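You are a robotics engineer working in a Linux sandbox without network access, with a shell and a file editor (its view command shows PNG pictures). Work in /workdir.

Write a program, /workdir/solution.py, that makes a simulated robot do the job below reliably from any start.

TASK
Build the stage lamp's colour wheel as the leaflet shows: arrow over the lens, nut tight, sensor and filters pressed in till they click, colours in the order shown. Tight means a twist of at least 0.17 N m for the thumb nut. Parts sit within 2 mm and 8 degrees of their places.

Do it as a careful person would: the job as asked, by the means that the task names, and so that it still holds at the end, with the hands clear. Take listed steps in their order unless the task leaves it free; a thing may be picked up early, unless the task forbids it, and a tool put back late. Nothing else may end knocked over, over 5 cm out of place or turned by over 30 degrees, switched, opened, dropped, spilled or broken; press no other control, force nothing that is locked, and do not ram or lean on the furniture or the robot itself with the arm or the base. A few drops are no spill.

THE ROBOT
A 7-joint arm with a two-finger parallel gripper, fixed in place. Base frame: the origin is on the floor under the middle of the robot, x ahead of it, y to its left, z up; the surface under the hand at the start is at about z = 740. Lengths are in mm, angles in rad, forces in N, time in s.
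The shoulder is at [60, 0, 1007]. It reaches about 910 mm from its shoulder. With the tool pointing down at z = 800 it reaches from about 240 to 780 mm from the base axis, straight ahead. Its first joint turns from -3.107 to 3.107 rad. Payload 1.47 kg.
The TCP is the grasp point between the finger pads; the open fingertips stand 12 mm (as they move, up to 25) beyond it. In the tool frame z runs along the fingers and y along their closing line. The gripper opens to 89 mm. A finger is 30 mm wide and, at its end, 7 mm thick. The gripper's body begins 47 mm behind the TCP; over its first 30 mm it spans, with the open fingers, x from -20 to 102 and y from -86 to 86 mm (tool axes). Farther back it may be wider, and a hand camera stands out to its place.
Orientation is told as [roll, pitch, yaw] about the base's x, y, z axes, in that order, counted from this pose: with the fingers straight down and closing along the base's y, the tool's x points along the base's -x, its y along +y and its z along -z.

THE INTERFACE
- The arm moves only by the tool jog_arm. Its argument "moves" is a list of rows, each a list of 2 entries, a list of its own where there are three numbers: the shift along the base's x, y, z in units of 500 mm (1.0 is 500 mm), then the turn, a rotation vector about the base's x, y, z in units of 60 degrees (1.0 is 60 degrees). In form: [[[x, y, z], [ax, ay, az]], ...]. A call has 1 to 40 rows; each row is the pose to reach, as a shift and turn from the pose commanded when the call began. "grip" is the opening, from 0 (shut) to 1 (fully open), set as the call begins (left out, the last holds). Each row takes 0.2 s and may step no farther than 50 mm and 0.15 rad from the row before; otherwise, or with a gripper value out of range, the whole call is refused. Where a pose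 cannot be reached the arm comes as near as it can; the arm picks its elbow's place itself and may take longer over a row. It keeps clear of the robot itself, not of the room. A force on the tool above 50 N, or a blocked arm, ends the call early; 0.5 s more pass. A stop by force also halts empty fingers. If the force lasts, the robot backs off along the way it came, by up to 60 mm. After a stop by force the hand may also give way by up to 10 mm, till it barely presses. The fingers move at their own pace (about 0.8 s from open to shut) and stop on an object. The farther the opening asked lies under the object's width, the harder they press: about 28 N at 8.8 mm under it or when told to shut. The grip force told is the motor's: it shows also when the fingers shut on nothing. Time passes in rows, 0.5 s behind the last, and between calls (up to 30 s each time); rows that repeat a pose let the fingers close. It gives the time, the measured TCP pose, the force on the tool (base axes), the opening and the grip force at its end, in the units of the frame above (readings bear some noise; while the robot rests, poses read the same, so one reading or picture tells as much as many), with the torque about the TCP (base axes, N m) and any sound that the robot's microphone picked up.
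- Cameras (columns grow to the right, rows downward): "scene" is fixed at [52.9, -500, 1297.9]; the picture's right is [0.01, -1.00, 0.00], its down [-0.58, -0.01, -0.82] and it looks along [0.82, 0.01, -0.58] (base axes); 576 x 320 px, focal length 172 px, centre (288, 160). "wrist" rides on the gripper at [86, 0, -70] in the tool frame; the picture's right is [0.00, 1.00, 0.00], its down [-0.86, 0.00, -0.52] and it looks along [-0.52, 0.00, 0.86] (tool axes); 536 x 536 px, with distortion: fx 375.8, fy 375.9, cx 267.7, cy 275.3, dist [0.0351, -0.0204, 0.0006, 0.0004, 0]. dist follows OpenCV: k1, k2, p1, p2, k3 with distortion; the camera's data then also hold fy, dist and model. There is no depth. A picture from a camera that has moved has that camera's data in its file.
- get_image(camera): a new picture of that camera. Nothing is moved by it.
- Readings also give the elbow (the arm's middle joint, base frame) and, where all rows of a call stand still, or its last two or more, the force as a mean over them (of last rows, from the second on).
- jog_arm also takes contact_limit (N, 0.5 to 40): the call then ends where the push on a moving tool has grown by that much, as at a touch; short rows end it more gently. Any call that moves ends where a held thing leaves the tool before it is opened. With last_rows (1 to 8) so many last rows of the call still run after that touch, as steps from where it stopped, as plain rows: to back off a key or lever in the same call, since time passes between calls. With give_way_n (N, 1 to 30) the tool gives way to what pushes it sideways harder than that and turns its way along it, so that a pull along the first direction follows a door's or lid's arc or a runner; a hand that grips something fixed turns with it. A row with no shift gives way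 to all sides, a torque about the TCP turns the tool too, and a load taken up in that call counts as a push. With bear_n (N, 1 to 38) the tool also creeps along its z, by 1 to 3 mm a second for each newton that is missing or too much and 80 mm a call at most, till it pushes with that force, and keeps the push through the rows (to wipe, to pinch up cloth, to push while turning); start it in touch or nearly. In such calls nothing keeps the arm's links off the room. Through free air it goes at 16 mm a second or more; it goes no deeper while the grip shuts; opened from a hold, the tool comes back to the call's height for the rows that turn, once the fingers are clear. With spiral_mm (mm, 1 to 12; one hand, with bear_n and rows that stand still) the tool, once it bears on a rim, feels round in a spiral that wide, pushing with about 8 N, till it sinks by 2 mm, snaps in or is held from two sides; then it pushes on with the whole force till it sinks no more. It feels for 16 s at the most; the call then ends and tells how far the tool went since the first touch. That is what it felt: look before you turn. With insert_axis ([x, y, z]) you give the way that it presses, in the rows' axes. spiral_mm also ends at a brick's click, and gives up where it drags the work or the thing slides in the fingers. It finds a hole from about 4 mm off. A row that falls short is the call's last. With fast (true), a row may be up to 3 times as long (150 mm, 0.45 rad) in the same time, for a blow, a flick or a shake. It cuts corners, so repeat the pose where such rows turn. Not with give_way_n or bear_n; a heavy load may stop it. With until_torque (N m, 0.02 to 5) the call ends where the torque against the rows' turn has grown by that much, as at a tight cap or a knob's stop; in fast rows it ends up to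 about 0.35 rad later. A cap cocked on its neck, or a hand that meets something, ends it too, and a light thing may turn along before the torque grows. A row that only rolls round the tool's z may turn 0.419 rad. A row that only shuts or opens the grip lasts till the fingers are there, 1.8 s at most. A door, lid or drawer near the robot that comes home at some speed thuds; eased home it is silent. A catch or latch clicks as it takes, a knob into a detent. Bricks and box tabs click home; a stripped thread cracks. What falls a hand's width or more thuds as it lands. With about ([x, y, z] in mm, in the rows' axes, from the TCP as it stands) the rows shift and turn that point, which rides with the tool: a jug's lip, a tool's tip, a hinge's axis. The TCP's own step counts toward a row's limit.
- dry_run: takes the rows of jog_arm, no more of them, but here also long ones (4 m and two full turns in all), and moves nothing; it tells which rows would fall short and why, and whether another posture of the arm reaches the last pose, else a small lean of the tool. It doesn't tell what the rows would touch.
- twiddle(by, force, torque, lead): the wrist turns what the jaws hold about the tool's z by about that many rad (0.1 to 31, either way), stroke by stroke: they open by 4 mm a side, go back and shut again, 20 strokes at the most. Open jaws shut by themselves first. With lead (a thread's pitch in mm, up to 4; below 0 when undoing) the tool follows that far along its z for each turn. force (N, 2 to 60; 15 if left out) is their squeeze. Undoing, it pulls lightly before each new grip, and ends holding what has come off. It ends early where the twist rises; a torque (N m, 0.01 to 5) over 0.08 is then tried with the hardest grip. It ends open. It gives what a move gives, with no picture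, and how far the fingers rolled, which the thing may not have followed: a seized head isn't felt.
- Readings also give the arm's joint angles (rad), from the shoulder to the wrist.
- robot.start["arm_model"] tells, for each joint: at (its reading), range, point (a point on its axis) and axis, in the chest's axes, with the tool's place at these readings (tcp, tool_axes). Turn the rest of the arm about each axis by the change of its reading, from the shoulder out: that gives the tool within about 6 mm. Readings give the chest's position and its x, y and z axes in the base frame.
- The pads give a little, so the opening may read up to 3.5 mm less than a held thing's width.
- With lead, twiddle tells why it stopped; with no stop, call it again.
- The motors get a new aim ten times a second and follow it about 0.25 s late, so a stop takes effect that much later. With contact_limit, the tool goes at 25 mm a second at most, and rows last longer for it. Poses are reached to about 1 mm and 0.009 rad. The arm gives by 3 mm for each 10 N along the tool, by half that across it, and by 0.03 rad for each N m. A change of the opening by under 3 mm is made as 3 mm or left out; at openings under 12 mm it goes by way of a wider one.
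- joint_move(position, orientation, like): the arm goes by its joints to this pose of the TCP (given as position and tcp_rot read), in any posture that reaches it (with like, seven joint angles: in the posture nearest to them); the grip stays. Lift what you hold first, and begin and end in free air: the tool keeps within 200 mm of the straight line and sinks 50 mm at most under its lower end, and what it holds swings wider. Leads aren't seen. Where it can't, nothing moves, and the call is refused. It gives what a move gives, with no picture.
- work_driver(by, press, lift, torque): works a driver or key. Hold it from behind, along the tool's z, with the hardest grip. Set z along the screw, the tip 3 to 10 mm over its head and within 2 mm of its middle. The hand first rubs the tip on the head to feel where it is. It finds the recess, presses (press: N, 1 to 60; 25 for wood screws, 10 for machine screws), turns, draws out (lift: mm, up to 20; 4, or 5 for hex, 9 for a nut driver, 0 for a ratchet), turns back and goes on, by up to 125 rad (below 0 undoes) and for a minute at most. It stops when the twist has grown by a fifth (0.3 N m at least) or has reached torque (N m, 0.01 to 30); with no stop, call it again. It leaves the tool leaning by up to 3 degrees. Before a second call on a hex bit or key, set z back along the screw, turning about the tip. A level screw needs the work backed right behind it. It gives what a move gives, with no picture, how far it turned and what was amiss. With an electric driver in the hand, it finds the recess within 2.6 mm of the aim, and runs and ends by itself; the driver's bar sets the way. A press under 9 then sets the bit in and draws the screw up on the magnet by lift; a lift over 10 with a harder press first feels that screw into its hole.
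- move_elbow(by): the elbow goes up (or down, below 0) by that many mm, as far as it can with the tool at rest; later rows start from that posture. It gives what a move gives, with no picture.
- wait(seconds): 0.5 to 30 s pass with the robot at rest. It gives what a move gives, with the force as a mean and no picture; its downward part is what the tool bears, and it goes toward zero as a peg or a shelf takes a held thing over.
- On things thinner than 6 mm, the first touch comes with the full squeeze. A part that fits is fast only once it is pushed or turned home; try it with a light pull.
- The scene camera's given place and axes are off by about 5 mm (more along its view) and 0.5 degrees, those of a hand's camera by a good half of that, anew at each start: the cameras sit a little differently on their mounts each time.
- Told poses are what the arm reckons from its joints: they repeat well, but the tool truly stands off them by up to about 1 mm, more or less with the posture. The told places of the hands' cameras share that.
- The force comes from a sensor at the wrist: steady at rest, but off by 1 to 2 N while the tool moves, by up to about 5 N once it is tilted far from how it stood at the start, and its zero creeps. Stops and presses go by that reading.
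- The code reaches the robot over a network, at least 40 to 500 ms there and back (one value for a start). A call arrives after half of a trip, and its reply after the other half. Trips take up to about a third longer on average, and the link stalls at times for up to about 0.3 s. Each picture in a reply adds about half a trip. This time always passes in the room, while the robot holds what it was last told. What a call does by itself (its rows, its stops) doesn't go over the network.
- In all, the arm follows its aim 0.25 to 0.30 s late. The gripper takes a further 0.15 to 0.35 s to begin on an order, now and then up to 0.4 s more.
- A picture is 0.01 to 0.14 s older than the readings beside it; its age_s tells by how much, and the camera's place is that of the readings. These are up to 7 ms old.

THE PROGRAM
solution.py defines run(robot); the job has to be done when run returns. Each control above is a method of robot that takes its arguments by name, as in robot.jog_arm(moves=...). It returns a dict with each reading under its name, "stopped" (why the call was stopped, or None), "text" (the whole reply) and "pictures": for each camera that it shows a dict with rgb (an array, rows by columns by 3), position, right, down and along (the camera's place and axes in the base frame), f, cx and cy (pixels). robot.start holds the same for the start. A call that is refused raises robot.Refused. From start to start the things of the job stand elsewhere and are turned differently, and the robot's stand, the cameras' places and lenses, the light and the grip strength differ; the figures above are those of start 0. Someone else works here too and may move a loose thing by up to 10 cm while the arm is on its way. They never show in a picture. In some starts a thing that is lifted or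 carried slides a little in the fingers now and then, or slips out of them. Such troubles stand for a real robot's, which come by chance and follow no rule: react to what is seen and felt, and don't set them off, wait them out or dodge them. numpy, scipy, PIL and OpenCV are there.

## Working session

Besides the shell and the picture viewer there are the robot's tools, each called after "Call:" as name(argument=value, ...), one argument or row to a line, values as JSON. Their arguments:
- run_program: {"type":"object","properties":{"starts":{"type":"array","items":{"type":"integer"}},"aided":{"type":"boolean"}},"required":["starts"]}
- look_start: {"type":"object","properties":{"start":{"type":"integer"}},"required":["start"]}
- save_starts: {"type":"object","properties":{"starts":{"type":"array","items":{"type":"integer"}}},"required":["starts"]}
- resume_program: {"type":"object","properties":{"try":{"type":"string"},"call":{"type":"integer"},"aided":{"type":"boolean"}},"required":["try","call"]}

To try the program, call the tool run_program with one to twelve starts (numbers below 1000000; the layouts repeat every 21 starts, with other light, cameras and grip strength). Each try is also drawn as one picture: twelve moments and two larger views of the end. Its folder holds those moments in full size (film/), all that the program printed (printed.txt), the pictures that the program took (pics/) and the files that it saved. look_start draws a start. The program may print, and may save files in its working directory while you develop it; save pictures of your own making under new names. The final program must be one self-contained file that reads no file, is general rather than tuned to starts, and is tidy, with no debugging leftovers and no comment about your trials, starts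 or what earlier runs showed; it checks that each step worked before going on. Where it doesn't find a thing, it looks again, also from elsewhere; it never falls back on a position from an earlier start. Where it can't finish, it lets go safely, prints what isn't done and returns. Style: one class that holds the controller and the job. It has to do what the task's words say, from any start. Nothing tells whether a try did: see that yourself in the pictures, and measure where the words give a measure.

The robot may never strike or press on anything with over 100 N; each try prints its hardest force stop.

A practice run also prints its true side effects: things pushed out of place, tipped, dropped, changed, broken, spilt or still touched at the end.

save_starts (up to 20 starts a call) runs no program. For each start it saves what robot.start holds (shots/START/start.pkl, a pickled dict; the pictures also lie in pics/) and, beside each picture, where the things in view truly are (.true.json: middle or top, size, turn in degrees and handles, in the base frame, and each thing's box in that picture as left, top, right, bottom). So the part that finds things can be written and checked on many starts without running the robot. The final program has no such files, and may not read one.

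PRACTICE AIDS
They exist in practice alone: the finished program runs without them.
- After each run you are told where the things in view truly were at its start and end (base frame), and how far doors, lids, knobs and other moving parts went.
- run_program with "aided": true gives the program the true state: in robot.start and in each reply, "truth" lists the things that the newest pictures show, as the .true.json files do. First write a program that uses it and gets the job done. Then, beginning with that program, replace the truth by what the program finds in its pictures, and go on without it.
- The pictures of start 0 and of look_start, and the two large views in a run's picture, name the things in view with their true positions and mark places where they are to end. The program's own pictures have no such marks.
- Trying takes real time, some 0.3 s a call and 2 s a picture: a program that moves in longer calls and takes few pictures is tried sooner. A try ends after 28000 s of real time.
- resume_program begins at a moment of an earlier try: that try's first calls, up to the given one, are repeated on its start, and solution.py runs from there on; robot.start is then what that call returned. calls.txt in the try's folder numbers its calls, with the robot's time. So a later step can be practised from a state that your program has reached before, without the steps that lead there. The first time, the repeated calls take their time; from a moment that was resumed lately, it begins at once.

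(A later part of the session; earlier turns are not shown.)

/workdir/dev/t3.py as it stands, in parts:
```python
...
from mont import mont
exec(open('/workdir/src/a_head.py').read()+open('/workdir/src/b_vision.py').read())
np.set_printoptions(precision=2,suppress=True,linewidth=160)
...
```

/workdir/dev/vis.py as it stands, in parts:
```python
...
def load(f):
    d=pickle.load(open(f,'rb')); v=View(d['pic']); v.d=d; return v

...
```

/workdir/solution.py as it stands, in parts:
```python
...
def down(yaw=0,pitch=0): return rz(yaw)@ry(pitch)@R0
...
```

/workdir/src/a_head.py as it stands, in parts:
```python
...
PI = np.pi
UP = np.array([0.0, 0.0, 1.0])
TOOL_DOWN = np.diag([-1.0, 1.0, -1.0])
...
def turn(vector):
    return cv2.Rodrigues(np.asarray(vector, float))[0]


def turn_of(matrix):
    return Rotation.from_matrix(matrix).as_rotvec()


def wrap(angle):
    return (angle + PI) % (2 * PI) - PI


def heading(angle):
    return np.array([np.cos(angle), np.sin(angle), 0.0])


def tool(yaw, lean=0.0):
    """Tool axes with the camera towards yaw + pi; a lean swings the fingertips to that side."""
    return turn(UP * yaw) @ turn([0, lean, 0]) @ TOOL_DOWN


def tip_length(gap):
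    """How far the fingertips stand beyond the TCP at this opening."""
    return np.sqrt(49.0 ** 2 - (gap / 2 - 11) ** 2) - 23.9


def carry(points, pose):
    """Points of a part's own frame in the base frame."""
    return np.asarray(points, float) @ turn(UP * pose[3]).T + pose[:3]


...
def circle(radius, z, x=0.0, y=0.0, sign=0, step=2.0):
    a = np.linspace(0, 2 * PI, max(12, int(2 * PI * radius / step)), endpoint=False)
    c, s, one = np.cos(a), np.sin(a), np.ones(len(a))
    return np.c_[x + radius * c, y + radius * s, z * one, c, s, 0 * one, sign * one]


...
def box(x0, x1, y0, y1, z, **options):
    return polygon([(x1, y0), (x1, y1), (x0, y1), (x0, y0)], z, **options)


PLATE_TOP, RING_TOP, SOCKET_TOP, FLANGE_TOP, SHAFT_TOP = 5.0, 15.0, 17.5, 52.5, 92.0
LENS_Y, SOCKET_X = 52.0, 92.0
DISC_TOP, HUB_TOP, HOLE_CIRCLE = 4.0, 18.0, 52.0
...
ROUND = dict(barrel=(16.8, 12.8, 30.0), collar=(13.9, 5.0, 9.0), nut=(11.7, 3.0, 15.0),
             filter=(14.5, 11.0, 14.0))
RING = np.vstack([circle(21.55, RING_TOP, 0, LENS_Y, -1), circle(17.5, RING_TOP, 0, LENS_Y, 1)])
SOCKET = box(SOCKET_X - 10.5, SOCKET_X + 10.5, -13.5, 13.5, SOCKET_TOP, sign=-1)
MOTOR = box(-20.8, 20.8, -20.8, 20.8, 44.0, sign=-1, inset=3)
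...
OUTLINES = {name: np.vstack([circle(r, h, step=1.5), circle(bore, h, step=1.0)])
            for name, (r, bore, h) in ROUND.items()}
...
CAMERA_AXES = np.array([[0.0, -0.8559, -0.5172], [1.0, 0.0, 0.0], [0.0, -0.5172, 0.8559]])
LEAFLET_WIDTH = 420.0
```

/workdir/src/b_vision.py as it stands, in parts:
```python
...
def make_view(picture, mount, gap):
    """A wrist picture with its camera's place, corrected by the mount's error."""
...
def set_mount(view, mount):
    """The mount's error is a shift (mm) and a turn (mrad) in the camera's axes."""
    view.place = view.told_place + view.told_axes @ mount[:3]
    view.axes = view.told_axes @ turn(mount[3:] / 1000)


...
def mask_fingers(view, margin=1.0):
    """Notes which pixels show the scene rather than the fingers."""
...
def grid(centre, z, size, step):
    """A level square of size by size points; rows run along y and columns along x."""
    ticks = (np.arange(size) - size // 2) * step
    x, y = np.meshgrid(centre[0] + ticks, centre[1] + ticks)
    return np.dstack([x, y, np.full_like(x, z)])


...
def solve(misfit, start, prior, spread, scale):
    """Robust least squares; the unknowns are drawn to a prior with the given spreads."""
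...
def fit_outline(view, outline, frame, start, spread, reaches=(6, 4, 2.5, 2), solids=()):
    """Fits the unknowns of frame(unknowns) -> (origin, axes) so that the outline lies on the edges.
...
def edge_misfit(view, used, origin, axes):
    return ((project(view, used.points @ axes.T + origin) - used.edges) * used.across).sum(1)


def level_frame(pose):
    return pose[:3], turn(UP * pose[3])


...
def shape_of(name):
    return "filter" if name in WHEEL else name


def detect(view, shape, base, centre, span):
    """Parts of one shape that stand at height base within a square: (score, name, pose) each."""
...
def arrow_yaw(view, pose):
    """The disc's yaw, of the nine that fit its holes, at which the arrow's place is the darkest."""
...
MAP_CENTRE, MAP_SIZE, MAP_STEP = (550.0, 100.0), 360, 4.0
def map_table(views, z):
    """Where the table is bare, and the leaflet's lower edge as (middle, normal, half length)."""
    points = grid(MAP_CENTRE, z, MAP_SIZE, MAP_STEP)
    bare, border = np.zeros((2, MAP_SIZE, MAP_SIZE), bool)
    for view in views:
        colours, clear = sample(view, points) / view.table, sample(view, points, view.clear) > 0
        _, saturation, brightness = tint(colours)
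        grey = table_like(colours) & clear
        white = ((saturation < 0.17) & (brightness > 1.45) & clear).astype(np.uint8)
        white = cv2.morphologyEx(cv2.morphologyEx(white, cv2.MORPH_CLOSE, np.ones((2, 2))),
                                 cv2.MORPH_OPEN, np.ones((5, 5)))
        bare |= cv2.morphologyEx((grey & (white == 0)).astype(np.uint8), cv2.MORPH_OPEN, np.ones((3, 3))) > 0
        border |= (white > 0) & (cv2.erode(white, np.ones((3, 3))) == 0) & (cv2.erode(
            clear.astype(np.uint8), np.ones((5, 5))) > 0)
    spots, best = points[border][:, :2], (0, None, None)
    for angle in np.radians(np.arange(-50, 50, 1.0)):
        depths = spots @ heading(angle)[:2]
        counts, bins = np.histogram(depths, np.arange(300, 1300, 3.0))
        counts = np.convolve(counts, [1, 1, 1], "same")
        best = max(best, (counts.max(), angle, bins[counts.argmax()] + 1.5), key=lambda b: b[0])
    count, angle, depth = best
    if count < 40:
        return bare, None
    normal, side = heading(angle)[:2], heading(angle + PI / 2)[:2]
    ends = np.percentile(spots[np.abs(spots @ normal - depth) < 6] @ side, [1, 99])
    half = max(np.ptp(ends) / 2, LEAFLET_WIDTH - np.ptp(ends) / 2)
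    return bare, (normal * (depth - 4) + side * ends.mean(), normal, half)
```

View /workdir/tmp/a.png

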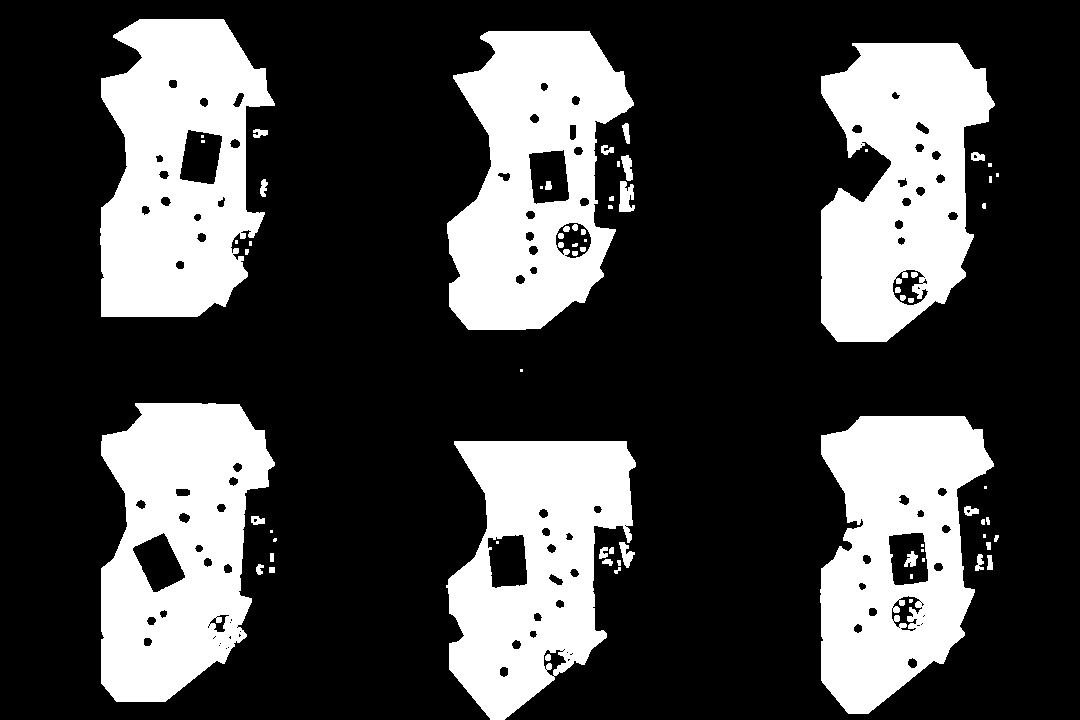

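```bash
cd /workdir; python3 - <<'EOF'
p='/workdir/src/b_vision.py'; s=open(p).read()
a=s.index("    ends = np.percentile")
s=s[:a]+'''    along = spots[np.abs(spots @ normal - depth) < 6] @ side
    middles = np.arange(along.min(), along.max() + 1, 2.0)
    votes = (np.abs(along - middles[:, None]) < LEAFLET_HALF + 3).sum(1)
    middles = middles[votes >= votes.max() - 2]
    return bare, (normal * (depth - 4) + side * middles.mean(), normal, LEAFLET_HALF + np.ptp(middles) / 2)
'''
open(p,'w').write(s)
p='/workdir/src/a_head.py'; s=open(p).read()
s=s.replace("LEAFLET_WIDTH = 420.0","LEAFLET_HALF, LEAFLET_HEIGHT, LEAFLET_LEAN = 210.0, 270.0, 0.5")
s+='''

# Width between the fingers, and height of the fingertips over the part's underside.
GRIPS = dict(barrel=(34.0, 16.0), collar=(28.0, 2.0), nut=(24.0, 6.0), filter=(29.0, 6.0),
             disc=(32.0, DISC_TOP + 2.5), sensor=(18.0, 2.5), upright=(18.0, 34.0))


def hand_points(gap):
    """Points on the fingers, the gripper's body, the camera and the wrist, in the tool frame."""
    tip, half = tip_length(gap), gap / 2
    fingers = [(half, tip), (half + 7.5, tip), (half + 11, tip - 12), (half + 12, tip - 27),
               (half + 14, tip - 42), (half + 30, tip - 55), (half + 42, tip - 62)]
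    points = [(x, side * y, z) for x in (-15, -7.5, 0, 7.5, 15) for side in (-1, 1) for y, z in fingers]
    points += [(x, y, z) for w, z in ((20, -47), (30, -90)) for x in (-w, 0, w) for y in range(-56, 57, 14)]
    points += [(x, y, z) for x, z in ((72, -47), (88, -54), (103, -63), (115, -90), (55, -90))
               for y in (-24, -12, 0, 12, 24)]
    points += [(50 * np.cos(a), 50 * np.sin(a), z) for a in np.arange(12) * PI / 6 for z in range(-290, -120, 40)]
    return np.array(points, float)
'''
open(p,'w').write(s)
EOF
cat > src/c_arm.py <<'EOF'


# ---------------------------------------------------------------- the controller and the job

class ColourWheelBuilder:
    """Drives the arm, keeps track of the parts and builds the wheel."""

    def __init__(self, robot):
        self.robot = robot
        self.model = robot.start["arm_model"]
        self.chest = np.array(robot.start["chest position"], float)
        self.shoulder = self.chest + self.model["point"][0]
        self.heard = ""
        self.note(robot.start)
        self.aim = (self.place, self.axes)
        self.mount = np.zeros(6)
        self.table = 740.0
        self.bare = self.leaflet = None
        self.parts = {}
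        self.fitted = []
        self.held = None

    # ------------------------------------------------------------ the arm's model

    def azimuth(self, place):
        return np.arctan2(place[1] - self.shoulder[1], place[0] - self.shoulder[0])

    def radius(self, place):
        return np.hypot(*(place[:2] - self.shoulder[:2]))

    def polar(self, azimuth, radius, height):
        return np.r_[self.shoulder[:2], self.table + height] + radius * heading(azimuth)

    def split(self, place, axes):
        """The tool's yaw, unwound as the last joint's range needs it, and its swing from upright."""
        swing = np.cross(-UP, axes[:, 2])
        size = np.linalg.norm(swing)
        swing *= np.arctan2(size, -axes[2, 2]) / max(size, 1e-12)
        level = turn(-swing) @ axes @ TOOL_DOWN
        azimuth = self.azimuth(place)
        return azimuth + (np.arctan2(level[1, 0], level[0, 0]) - azimuth) % (2 * PI), swing

    def forward(self, joints):
        """The tool's place and axes at these joint angles, with each joint's point and axis."""
        model, axes, origin, points, lines = self.model, np.eye(3), self.chest, [], []
        for point, line, change in zip(np.array(model["point"]), np.array(model["axis"]), joints - model["at"]):
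            points.append(origin + axes @ point)
            lines.append(axes @ line)
            axes = axes @ turn(line * change)
            origin = points[-1] - axes @ point
        return origin + axes @ model["tcp"], axes @ np.array(model["tool_axes"]).T, np.array(points), np.array(lines)

    def posture(self, place, axes):
        """Elbow-up joint angles for a pose, or None unless they are well inside the arm's ranges."""
        yaw, swing = self.split(place, axes)
        azimuth, free = self.azimuth(place), [0, 1, 3, 4, 5, 6]
        outward = swing @ heading(azimuth - PI / 2)
        joints = np.array([azimuth, 0.5, 0, 1.7, 0, 0.9 - 1.3 * outward, PI + azimuth - yaw])
        for _ in range(40):
            at, at_axes, points, lines = self.forward(joints)
            error = np.r_[(place - at) / 300, cv2.Rodrigues(axes @ at_axes.T)[0].ravel()]
            if np.abs(error).max() < 2e-3:
                inside = 0.66 < joints[3] < 2.95 and abs(joints[4]) < 1.3 and abs(joints[6]) < 2.62
                return joints if inside and abs(joints[1]) < 1.9 and joints[5] > -1.5 else None
            slopes = np.vstack([np.cross(lines, at - points).T / 300, lines.T])[:, free]
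            change = np.linalg.solve(slopes.T @ slopes + 1e-3 * np.eye(6), slopes.T @ error)
            joints[free] += change * min(1.0, 0.4 / np.abs(change).max())
        return None

    def reaches(self, *poses):
        return all(self.posture(*pose) is not None for pose in poses)

    def clearance(self, points, without=None):
        """The least distance of these points from the known things on the table."""
        posts, gaps = [], []
        for name, pose in self.parts.items():
            if name == without or name in self.fitted or (self.held and name == self.held.name):
                continue
            if name == "plate":
                local = (points - pose[:3]) @ turn(UP * pose[3])
                gaps.append(np.max([np.abs(local[:, 0] - 13.5) - 99, np.abs(local[:, 1] - 10) - 70,
                                    local[:, 2] - PLATE_TOP], axis=0).min())
                own = [(0, 0, 6, SHAFT_TOP), (0, 0, 29, FLANGE_TOP), (0, LENS_Y, 22, 36), (SOCKET_X, 0, 17, 18)]
                own += [(SOCKET_X, 0, 11, 59)] * ("sensor" in self.fitted)
                own += [(0, 0, 71, FLANGE_TOP + 14), (0, 0, 16, SHAFT_TOP)] * ("disc" in self.fitted)
            elif name == "disc":
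                own = [(0, 0, 71, DISC_TOP), (0, 0, 16, HUB_TOP)]
            elif name == "sensor":
                own = [(x, 0, 13, 14) for x in (-18, 0, 18)]
            else:
                own = [(0, 0, *ROUND[shape_of(name)][::2])]
            posts += [(*carry([x, y, top], pose), radius) for x, y, radius, top in own]
        for x, y, top, radius in posts:
            gaps.append(np.maximum(np.hypot(points[:, 0] - x, points[:, 1] - y) - radius, points[:, 2] - top).min())
        if self.leaflet:
            middle, normal, half = self.leaflet
            offset, height = points[:, :2] - middle, points[:, 2] - self.table
            gaps.append(np.max([height * np.sin(LEAFLET_LEAN) - offset @ normal * np.cos(LEAFLET_LEAN),
                                np.abs(offset @ [-normal[1], normal[0]]) - half,
                                height - LEAFLET_HEIGHT], axis=0).min() - 5)
        return min(gaps, default=100.0)

    def hand_clearance(self, place, axes, gap, without=None):
        return self.clearance(hand_points(gap) @ axes.T + place, without)

    # ------------------------------------------------------------ moving

    def note(self, reply):
        self.reply = reply
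        self.place = np.array(reply["position"], float)
        self.axes = Rotation.from_euler("xyz", reply["tcp_rot"]).as_matrix() @ TOOL_DOWN
        self.joints = np.array(reply["joint angles"], float)
        self.force = np.array(reply["contact_force"], float)
        self.gap = reply["finger_gap"]

    def between(self, start, end, step):
        """Poses on the straight way from start to end, the end included."""
        (yaw, swing), (end_yaw, end_swing) = self.split(*start), self.split(*end)
        angle = abs(end_yaw - yaw) + np.linalg.norm(end_swing - swing)
        count = int(np.ceil(max(np.linalg.norm(end[0] - start[0]) / step, angle / 0.135, 1)))
        return [(start[0] + (end[0] - start[0]) * t,
                 turn(swing + (end_swing - swing) * t) @ tool(yaw + (end_yaw - yaw) * t))
                for t in np.arange(1, count + 1) / count]

    def move(self, place, axes=None, step=45.0, **options):
        """Goes straight to a pose; tells whether it got there."""
        poses = self.between(self.aim, (np.array(place, float), self.aim[1] if axes is None else axes), step)
        for first in range(0, len(poses), 20):
            part, (origin, origin_axes) = poses[first:first + 20], self.aim
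            rows = [[((p - origin) / 500).tolist(), (turn_of(a @ origin_axes.T) * 3 / PI).tolist()] for p, a in part]
            self.note(self.robot.jog_arm(moves=rows, **options))
            place, axes = part[-1]
            if self.reply["stopped"]:
                way = place - origin
                place = origin + way * np.clip((self.place - origin) @ way / max(way @ way, 1e-9), 0, 1)
            off, twist = self.place - place, turn_of(self.axes @ axes.T)
            self.aim = (place + off * (np.abs(off) > 1.0), self.axes if np.abs(twist).max() > 0.012 else axes)
            if self.reply["stopped"] or np.abs(off).max() > 12 or np.abs(twist).max() > 0.08:
                return False
        return True

    def settle(self, place):
        """Brings the TCP as near to a place as the arm's steps allow."""
        for _ in range(3):
            off = place - self.place
            if np.abs(off[:2]).max() < 0.55:
                break
            self.move(self.aim[0] + off * (np.abs(off) > 0.5))
            self.aim = (np.array(place, float), self.aim[1])

    def rise(self, height):
        return self.move(self.aim[0] + UP * height)

    def set_gap(self, gap):
        self.note(self.robot.jog_arm(moves=[[[0, 0, 0], [0, 0, 0]]], grip=float(np.clip((gap + 0.4) / 88.8, 0, 1))))

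    def bear(self, force, seconds, **options):
        """Pushes down with a force, and leaves the tool pressing."""
        self.note(self.robot.jog_arm(moves=[[[0, 0, 0], [0, 0, 0]]] * int(seconds / 0.2), bear_n=force, **options))
        self.aim = (self.place - UP * 0.43 * max(self.force[2], 0), self.aim[1])

    def swing_to(self, place, axes):
        """Goes to a pose high over the table by the joints, into the elbow-up posture."""
        joints = self.posture(place, axes)
        self.note(self.robot.joint_move(
            position=place.tolist(), orientation=Rotation.from_matrix(axes @ TOOL_DOWN).as_euler("xyz").tolist(),
            like=joints.tolist()))
        self.aim = (self.place, self.axes)

    def travel(self, place, axes, gap=None):
        """Goes to a pose over the things on the table: up, across and down."""
        body = hand_points(max(self.gap, gap or 0))
        if self.held:
            body = np.vstack([body, self.held.hull @ self.held.axes.T + self.held.origin])
        start = self.aim
        for level in np.arange(min(start[0][2], place[2]), self.table + 330, 12.0):
            ends = [(np.r_[p[:2], max(p[2], level)], a) for p, a in (start, (place, axes))]
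            way = [body @ a.T + p for p, a in self.between(*ends, 15.0)]
            if self.clearance(np.vstack(way)) > 14 and np.vstack(way)[:, 2].min() > self.table + 14:
                break
        if ends[0][0][2] > start[0][2] + 1:
            self.move(*ends[0])
        options = {} if gap is None else dict(grip=float(np.clip((gap + 0.4) / 88.8, 0, 1)))
        arrived = self.move(*ends[1], **options)
        if arrived and ends[1][0][2] > place[2] + 1:
            arrived = self.move(place, axes)
        return arrived
EOF
cat > src/d_see.py <<'EOF'

    # ------------------------------------------------------------ finding things

    def look(self):
        return make_view(self.robot.get_image(camera="wrist")["pictures"]["wrist"], self.mount, self.gap)

    def take_in(self, views, shapes=OUTLINES):
        """Notes the loose parts that these views show; a place can hold one part only."""
        found = []
        for view in views:
            distance = (self.table - view.place[2]) / view.axes[2, 2]
            for shape in shapes:
                found += [(*f, view) for f in detect(view, shape, self.table, view.place + view.axes[:, 2] * distance,
                                                     1.75 * distance)]
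        taken = {}
        for score, name, pose, view in sorted(found, key=lambda f: -f[0]):
            if name in taken or name in self.fitted or any(
                    np.linalg.norm(pose[:2] - other[:2]) < {"plate": 55, "disc": 60}.get(n, 22) for n, other in taken.items()):
                continue
            if name == "disc":
                pose[3] = arrow_yaw(view, pose) or pose[3]
            taken[name] = pose
        self.parts.update(taken)
        return taken

    def survey_views(self, stations):
        views = []
        for azimuth, radius, height, lean in sorted(stations, reverse=bool(self.azimuth(self.place) > 0.2)):
            place, axes = self.polar(azimuth, radius, height), tool(azimuth + PI, lean)
            if self.place[2] > self.table + 230 and not views:
                self.swing_to(place, axes)
            else:
                self.travel(place, axes, gap=89)
            views.append(self.look())
        return views

    def calibrate(self):
        """Finds how the camera sits on its mount from views of the plate taken from all round."""
        centre = carry([20, 10, 0], self.parts["plate"])
        views = []
        for yaw, ahead, aside, height in ((2.2, 15, 35, 150), (0.75, 30, -40, 200), (-0.75, 0, -35, 135),
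                                          (-2.2, 25, 40, 185)):
            axes = tool(self.azimuth(centre) + PI + yaw)
            self.travel(centre + UP * height - axes @ [ahead, aside, 0], axes)
            views.append(self.look())
        poses, outline = [], np.vstack([RING, SOCKET, MOTOR])
        for view in views:
            hits = detect(view, "plate", self.table, centre, 480)
            if not hits:
                return False
            pose, share, view.used = fit_outline(view, outline, level_frame, hits[0][2], [20, 20, 8, 0.3],
                                                 (8, 6, 4, 3), [MOTOR_BODY])
            poses.append(pose)

        def misfit(values):
            for view in views:
                set_mount(view, values[4:])
            return np.concatenate([edge_misfit(view, view.used, *level_frame(values)) for view in views])

        values = prior = np.r_[np.mean(poses, axis=0)[:2], self.table, poses[0][3], np.zeros(6)]
        spread = np.array([20, 20, 0.01, 0.3, 1, 1, 2, 1.5, 1.5, 1.5])
        for scale in (3.0, 1.0, 0.5):
            values = solve(misfit, values, prior, spread, scale)
            misfit(values)
            shares = []
            for view in views:
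                _, share, view.used = fit_outline(view, outline, level_frame, values[:4], np.full(4, 1e-6),
                                                  (2 + scale,), [MOTOR_BODY])
                shares.append(share)
        values = solve(misfit, values, prior, spread, 0.5)
        if min(shares) < 0.55:
            return False
        self.parts["plate"], self.mount = values[:4], values[4:]
        return True

    def free_spots(self, radius, near):
        """Places within easy reach with bare table all round, the nearest to a place first."""
        points = grid(MAP_CENTRE, self.table, MAP_SIZE, MAP_STEP)
        room = cv2.distanceTransform(self.bare.astype(np.uint8), cv2.DIST_L2, 5) * MAP_STEP
        spots = [p for p in points[::5, ::5][room[::5, ::5] > radius]
                 if 400 < self.radius(p) < 620 and -0.8 < self.azimuth(p) < 1.1]
        for spot in sorted(spots, key=lambda p: np.linalg.norm(p[:2] - near[:2])):
            footprint = np.vstack([circle(r, 0, step=8)[:, :3] for r in np.linspace(0, radius, 5)]) + spot
            if self.clearance(footprint) > 0:
                yield spot

    def feel_table(self):
        """Touches a bare place to learn the table's height."""
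        spot = next(self.free_spots(45, self.parts["plate"]), None)
        if spot is None:
            return
        self.travel(spot + UP * 45, tool(self.azimuth(spot) + PI), gap=30)
        if not self.move(spot + UP * 10, step=2, contact_limit=2):
            height = self.place[2] - tip_length(self.gap)
            if abs(height - self.table) < 12:
                self.table = height
                for pose in self.parts.values():
                    pose[2] = height
        self.rise(25)

    def prepare(self):
        views = self.survey_views(SURVEY)
        self.take_in(views)
        self.bare, self.leaflet = map_table(views, self.table)
        self.feel_table()
        self.set_gap(89)
        if not self.calibrate():
            raise RuntimeError("the camera could not be checked against the plate")
        for view in views:
            set_mount(view, self.mount)
            mask_fingers(view)
        plate = self.parts["plate"]
        self.take_in(views)
        self.parts["plate"] = plate
        self.bare, self.leaflet = map_table(views, self.table)
EOF
cat >> src/a_head.py <<'EOF'


MOTOR_BODY = np.vstack([box(-22, 22, -22, 22, z, inset=0, step=30) for z in (PLATE_TOP, 44.0)])
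SURVEY = [(azimuth, 520, 335, 0.6) for azimuth in (-0.55, -0.07, 0.41, 0.89)]
EOF
cat > src/z_run.py <<'EOF'


def run(robot):
    ColourWheelBuilder(robot).build()
EOF
cat > dev/devtail.py <<'EOF'


# ======================= development only =======================
import pickle, time, os
np.set_printoptions(precision=2, suppress=True, linewidth=200)
NAMES={'lens barrel':'barrel','clamp collar':'collar','thumb nut':'nut','motor plate':'plate','wheel disc':'disc','wheel sensor':'sensor'}
class Spy:
    def __init__(s,r,n=0): s.r=r; s.n=n; s.start=r.start; s.T={}; s.t=0; s.log=open('log.txt','w')
    def __getattr__(s,k):
        f=getattr(s.r,k)
        def g(**kw):
            o=f(**kw); s.n+=1
            for x in o.get('truth') or []: s.T[NAMES.get(x['name'],x['name'].split()[0])]=x
            if k=='get_image':
                pickle.dump(dict(pic=o['pictures'][kw['camera']],gap=s.gap,truth=o.get('truth')),open('v%03d.pkl'%s.n,'wb')); print('#%d image'%s.n,file=s.log)
            elif k!='dry_run':
                s.t=o['clock']; s.gap=o['finger_gap']
                known={'stopped','text','clock','position','tcp_rot','contact_force','mean force','moment','finger_gap','grasp_force','joint angles','elbow',"joints allow a turn about the tool's z of",'chest position','chest axes','truth','pictures'}
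                extra={a:b for a,b in o.items() if a not in known}
                lines=[l for l in o['text'].split('\n') if l.split(':')[0] not in known and l.split(':')[0] not in extra and l!=o['stopped']]
                opt={a:(round(b,2) if isinstance(b,float) else b) for a,b in kw.items() if a not in('moves','position','orientation','like')}
                print('#%d %.0fs %s%s %s p%s r%s F%s gap %s/%s q%s %s %s %s'%(s.n,s.t,k[:5],len(kw.get('moves',[])) or '',opt or '',o['position'],o['tcp_rot'],o['contact_force'],o['finger_gap'],o['grasp_force'],np.round(o['joint angles'],1),(o['stopped'] or '')[:130],extra or '',lines or ''),file=s.log)
            s.log.flush()
            return o
        return g
def say(b,*a):
    print('#%d %.0fs'%(b.robot.n,b.robot.t),*a,file=b.robot.log); b.robot.log.flush()
def save(b,tag):
    pickle.dump(({k:v for k,v in b.__dict__.items() if k not in('robot','reply')},b.robot.n),open(f'state_{tag}.pkl','wb')); say(b,'STATE',tag)
def restore(robot,path):
    st,n=pickle.load(open(path,'rb')); b=ColourWheelBuilder.__new__(ColourWheelBuilder); b.__dict__.update(st); b.robot=Spy(robot,n); b.robot.gap=b.gap; return b
def start(robot):
    r=Spy(robot); r.gap=88.8; return ColourWheelBuilder(r)
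def trace(*names):
    for name in names:
        def mk(f,name):
            def g(self,*a,**k):
                say(self,'>',name,*[x for x in a if isinstance(x,(str,int,float))]); r=f(self,*a,**k)
                say(self,'<',name,r if not isinstance(r,(SimpleNamespace,dict,list)) else (list(r) if isinstance(r,dict) else '..')); return r
            return g
        setattr(ColourWheelBuilder,name,mk(getattr(ColourWheelBuilder,name),name))
EOF
cat > mk.sh <<'EOF'
#!/bin/bash
# mk.sh            -> final program ; mk.sh exp.py -> with logging and the given run()
cd /workdir; cat src/*.py > solution.py
if [ -n "$1" ]; then cat dev/devtail.py "$1" >> solution.py; fi
python3 -m py_compile solution.py && rm -rf __pycache__
EOF
chmod +x mk.sh
cat > dev/e1.py <<'EOF'
trace('calibrate','feel_table','take_in')
def run(robot):
    b=start(robot); b.prepare(); say(b,b.table,b.mount,b.leaflet)
    for n,p in b.parts.items():
        q=carry([13.7,10.2,0],p) if n=='plate' else p
        say(b,n,p,q[:2]-b.robot.T[n]['centre'][:2],np.degrees(wrap(p[3]-np.radians(b.robot.T[n]['yaw']))) if n in('plate','disc','sensor') else '')
    save(b,'prep')
EOF
./mk.sh dev/e1.py
```

```text
(no output)
```

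Call:
run_program(
  starts=[2],
  aided=true,
)

```text
start 2: the program crashed; ended at 3 s after 2 calls; force stops 0; side effects: none; picture: runs/008_start2/film.png
truly, at the start (base frame, mm): motor plate middle [583.0, 84.0, 786.0], turned -96.0 degrees; lens barrel middle [407.0, 80.0, 755.0], turned 65.0 degrees; wheel disc middle [680.0, 340.0, 749.0], turned -90.0 degrees; clamp collar middle [564.0, -275.0, 744.0], turned -106.0 degrees; wheel sensor middle [679.0, -94.0, 747.0], turned 92.0 degrees; thumb nut middle [521.0, 460.0, 747.0], turned 98.0 degrees; red filter middle [690.0, -219.0, 747.0], turned 84.0 degrees; orange filter middle [520.0, 379.0, 747.0], turned -58.0 degrees; yellow filter middle [526.0, -148.0, 747.0], turned -27.0 degrees; green filter middle [507.0, 322.0, 747.0], turned -10.0 degrees; teal filter middle [467.0, 495.0, 747.0], turned -96.0 degrees; blue filter middle [700.0, -17.0, 747.0], turned 162.0 degrees; purple filter middle [722.0, 186.0, 747.0], turned -158.0 degrees; pink filter middle [510.0, 238.0, 747.0], turned -6.0 degrees
truly, at the end (base frame, mm): motor plate middle [583.0, 84.0, 786.0], turned -96.0 degrees; lens barrel middle [407.0, 80.0, 755.0], turned 65.0 degrees; wheel disc middle [680.0, 340.0, 749.0], turned -90.0 degrees; clamp collar middle [564.0, -275.0, 744.0], turned -106.0 degrees; wheel sensor middle [679.0, -94.0, 747.0], turned 92.0 degrees; thumb nut middle [521.0, 460.0, 747.0], turned 98.0 degrees; red filter middle [690.0, -219.0, 747.0], turned 84.0 degrees; orange filter middle [520.0, 379.0, 747.0], turned -58.0 degrees; yellow filter middle [526.0, -148.0, 747.0], turned -27.0 degrees; green filter middle [507.0, 322.0, 747.0], turned -10.0 degrees; teal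 filter middle [467.0, 495.0, 747.0], turned -96.0 degrees; blue filter middle [700.0, -17.0, 747.0], turned 162.0 degrees; purple filter middle [722.0, 186.0, 747.0], turned -158.0 degrees; pink filter middle [510.0, 238.0, 747.0], turned -6.0 degrees
Traceback (most recent call last):
  File "solution.py", line 780, in run
    b=start(robot); b.prepare(); say(b,b.table,b.mount,b.leaflet)
                    ~~~~~~~~~^^
  File "solution.py", line 719, in prepare
    views = self.survey_views(SURVEY)
  File "solution.py", line 650, in survey_views
    self.travel(place, axes, gap=89)
    ~~~~~~~~~~~^^^^^^^^^^^^^^^^^^^^^
  File "solution.py", line 611, in travel
    if ends[0][0][2] > start[0][2] + 1:
       ^^^^
UnboundLocalError: cannot access local variable 'ends' where it is not associated with a value
```

```bash
cd /workdir; cat runs/008_start2/log.txt | cut -c1-200
```

```text
#1 3s joint  p[503.0, -272.1, 1075.0] r[0.0, 0.6, 2.588] F[-0.1, -0.1, -0.6] gap 88.8/0.0 q[-0.5 -0.3 -0.1  2.3 -0.   0.6  0. ]   
#2 image
```

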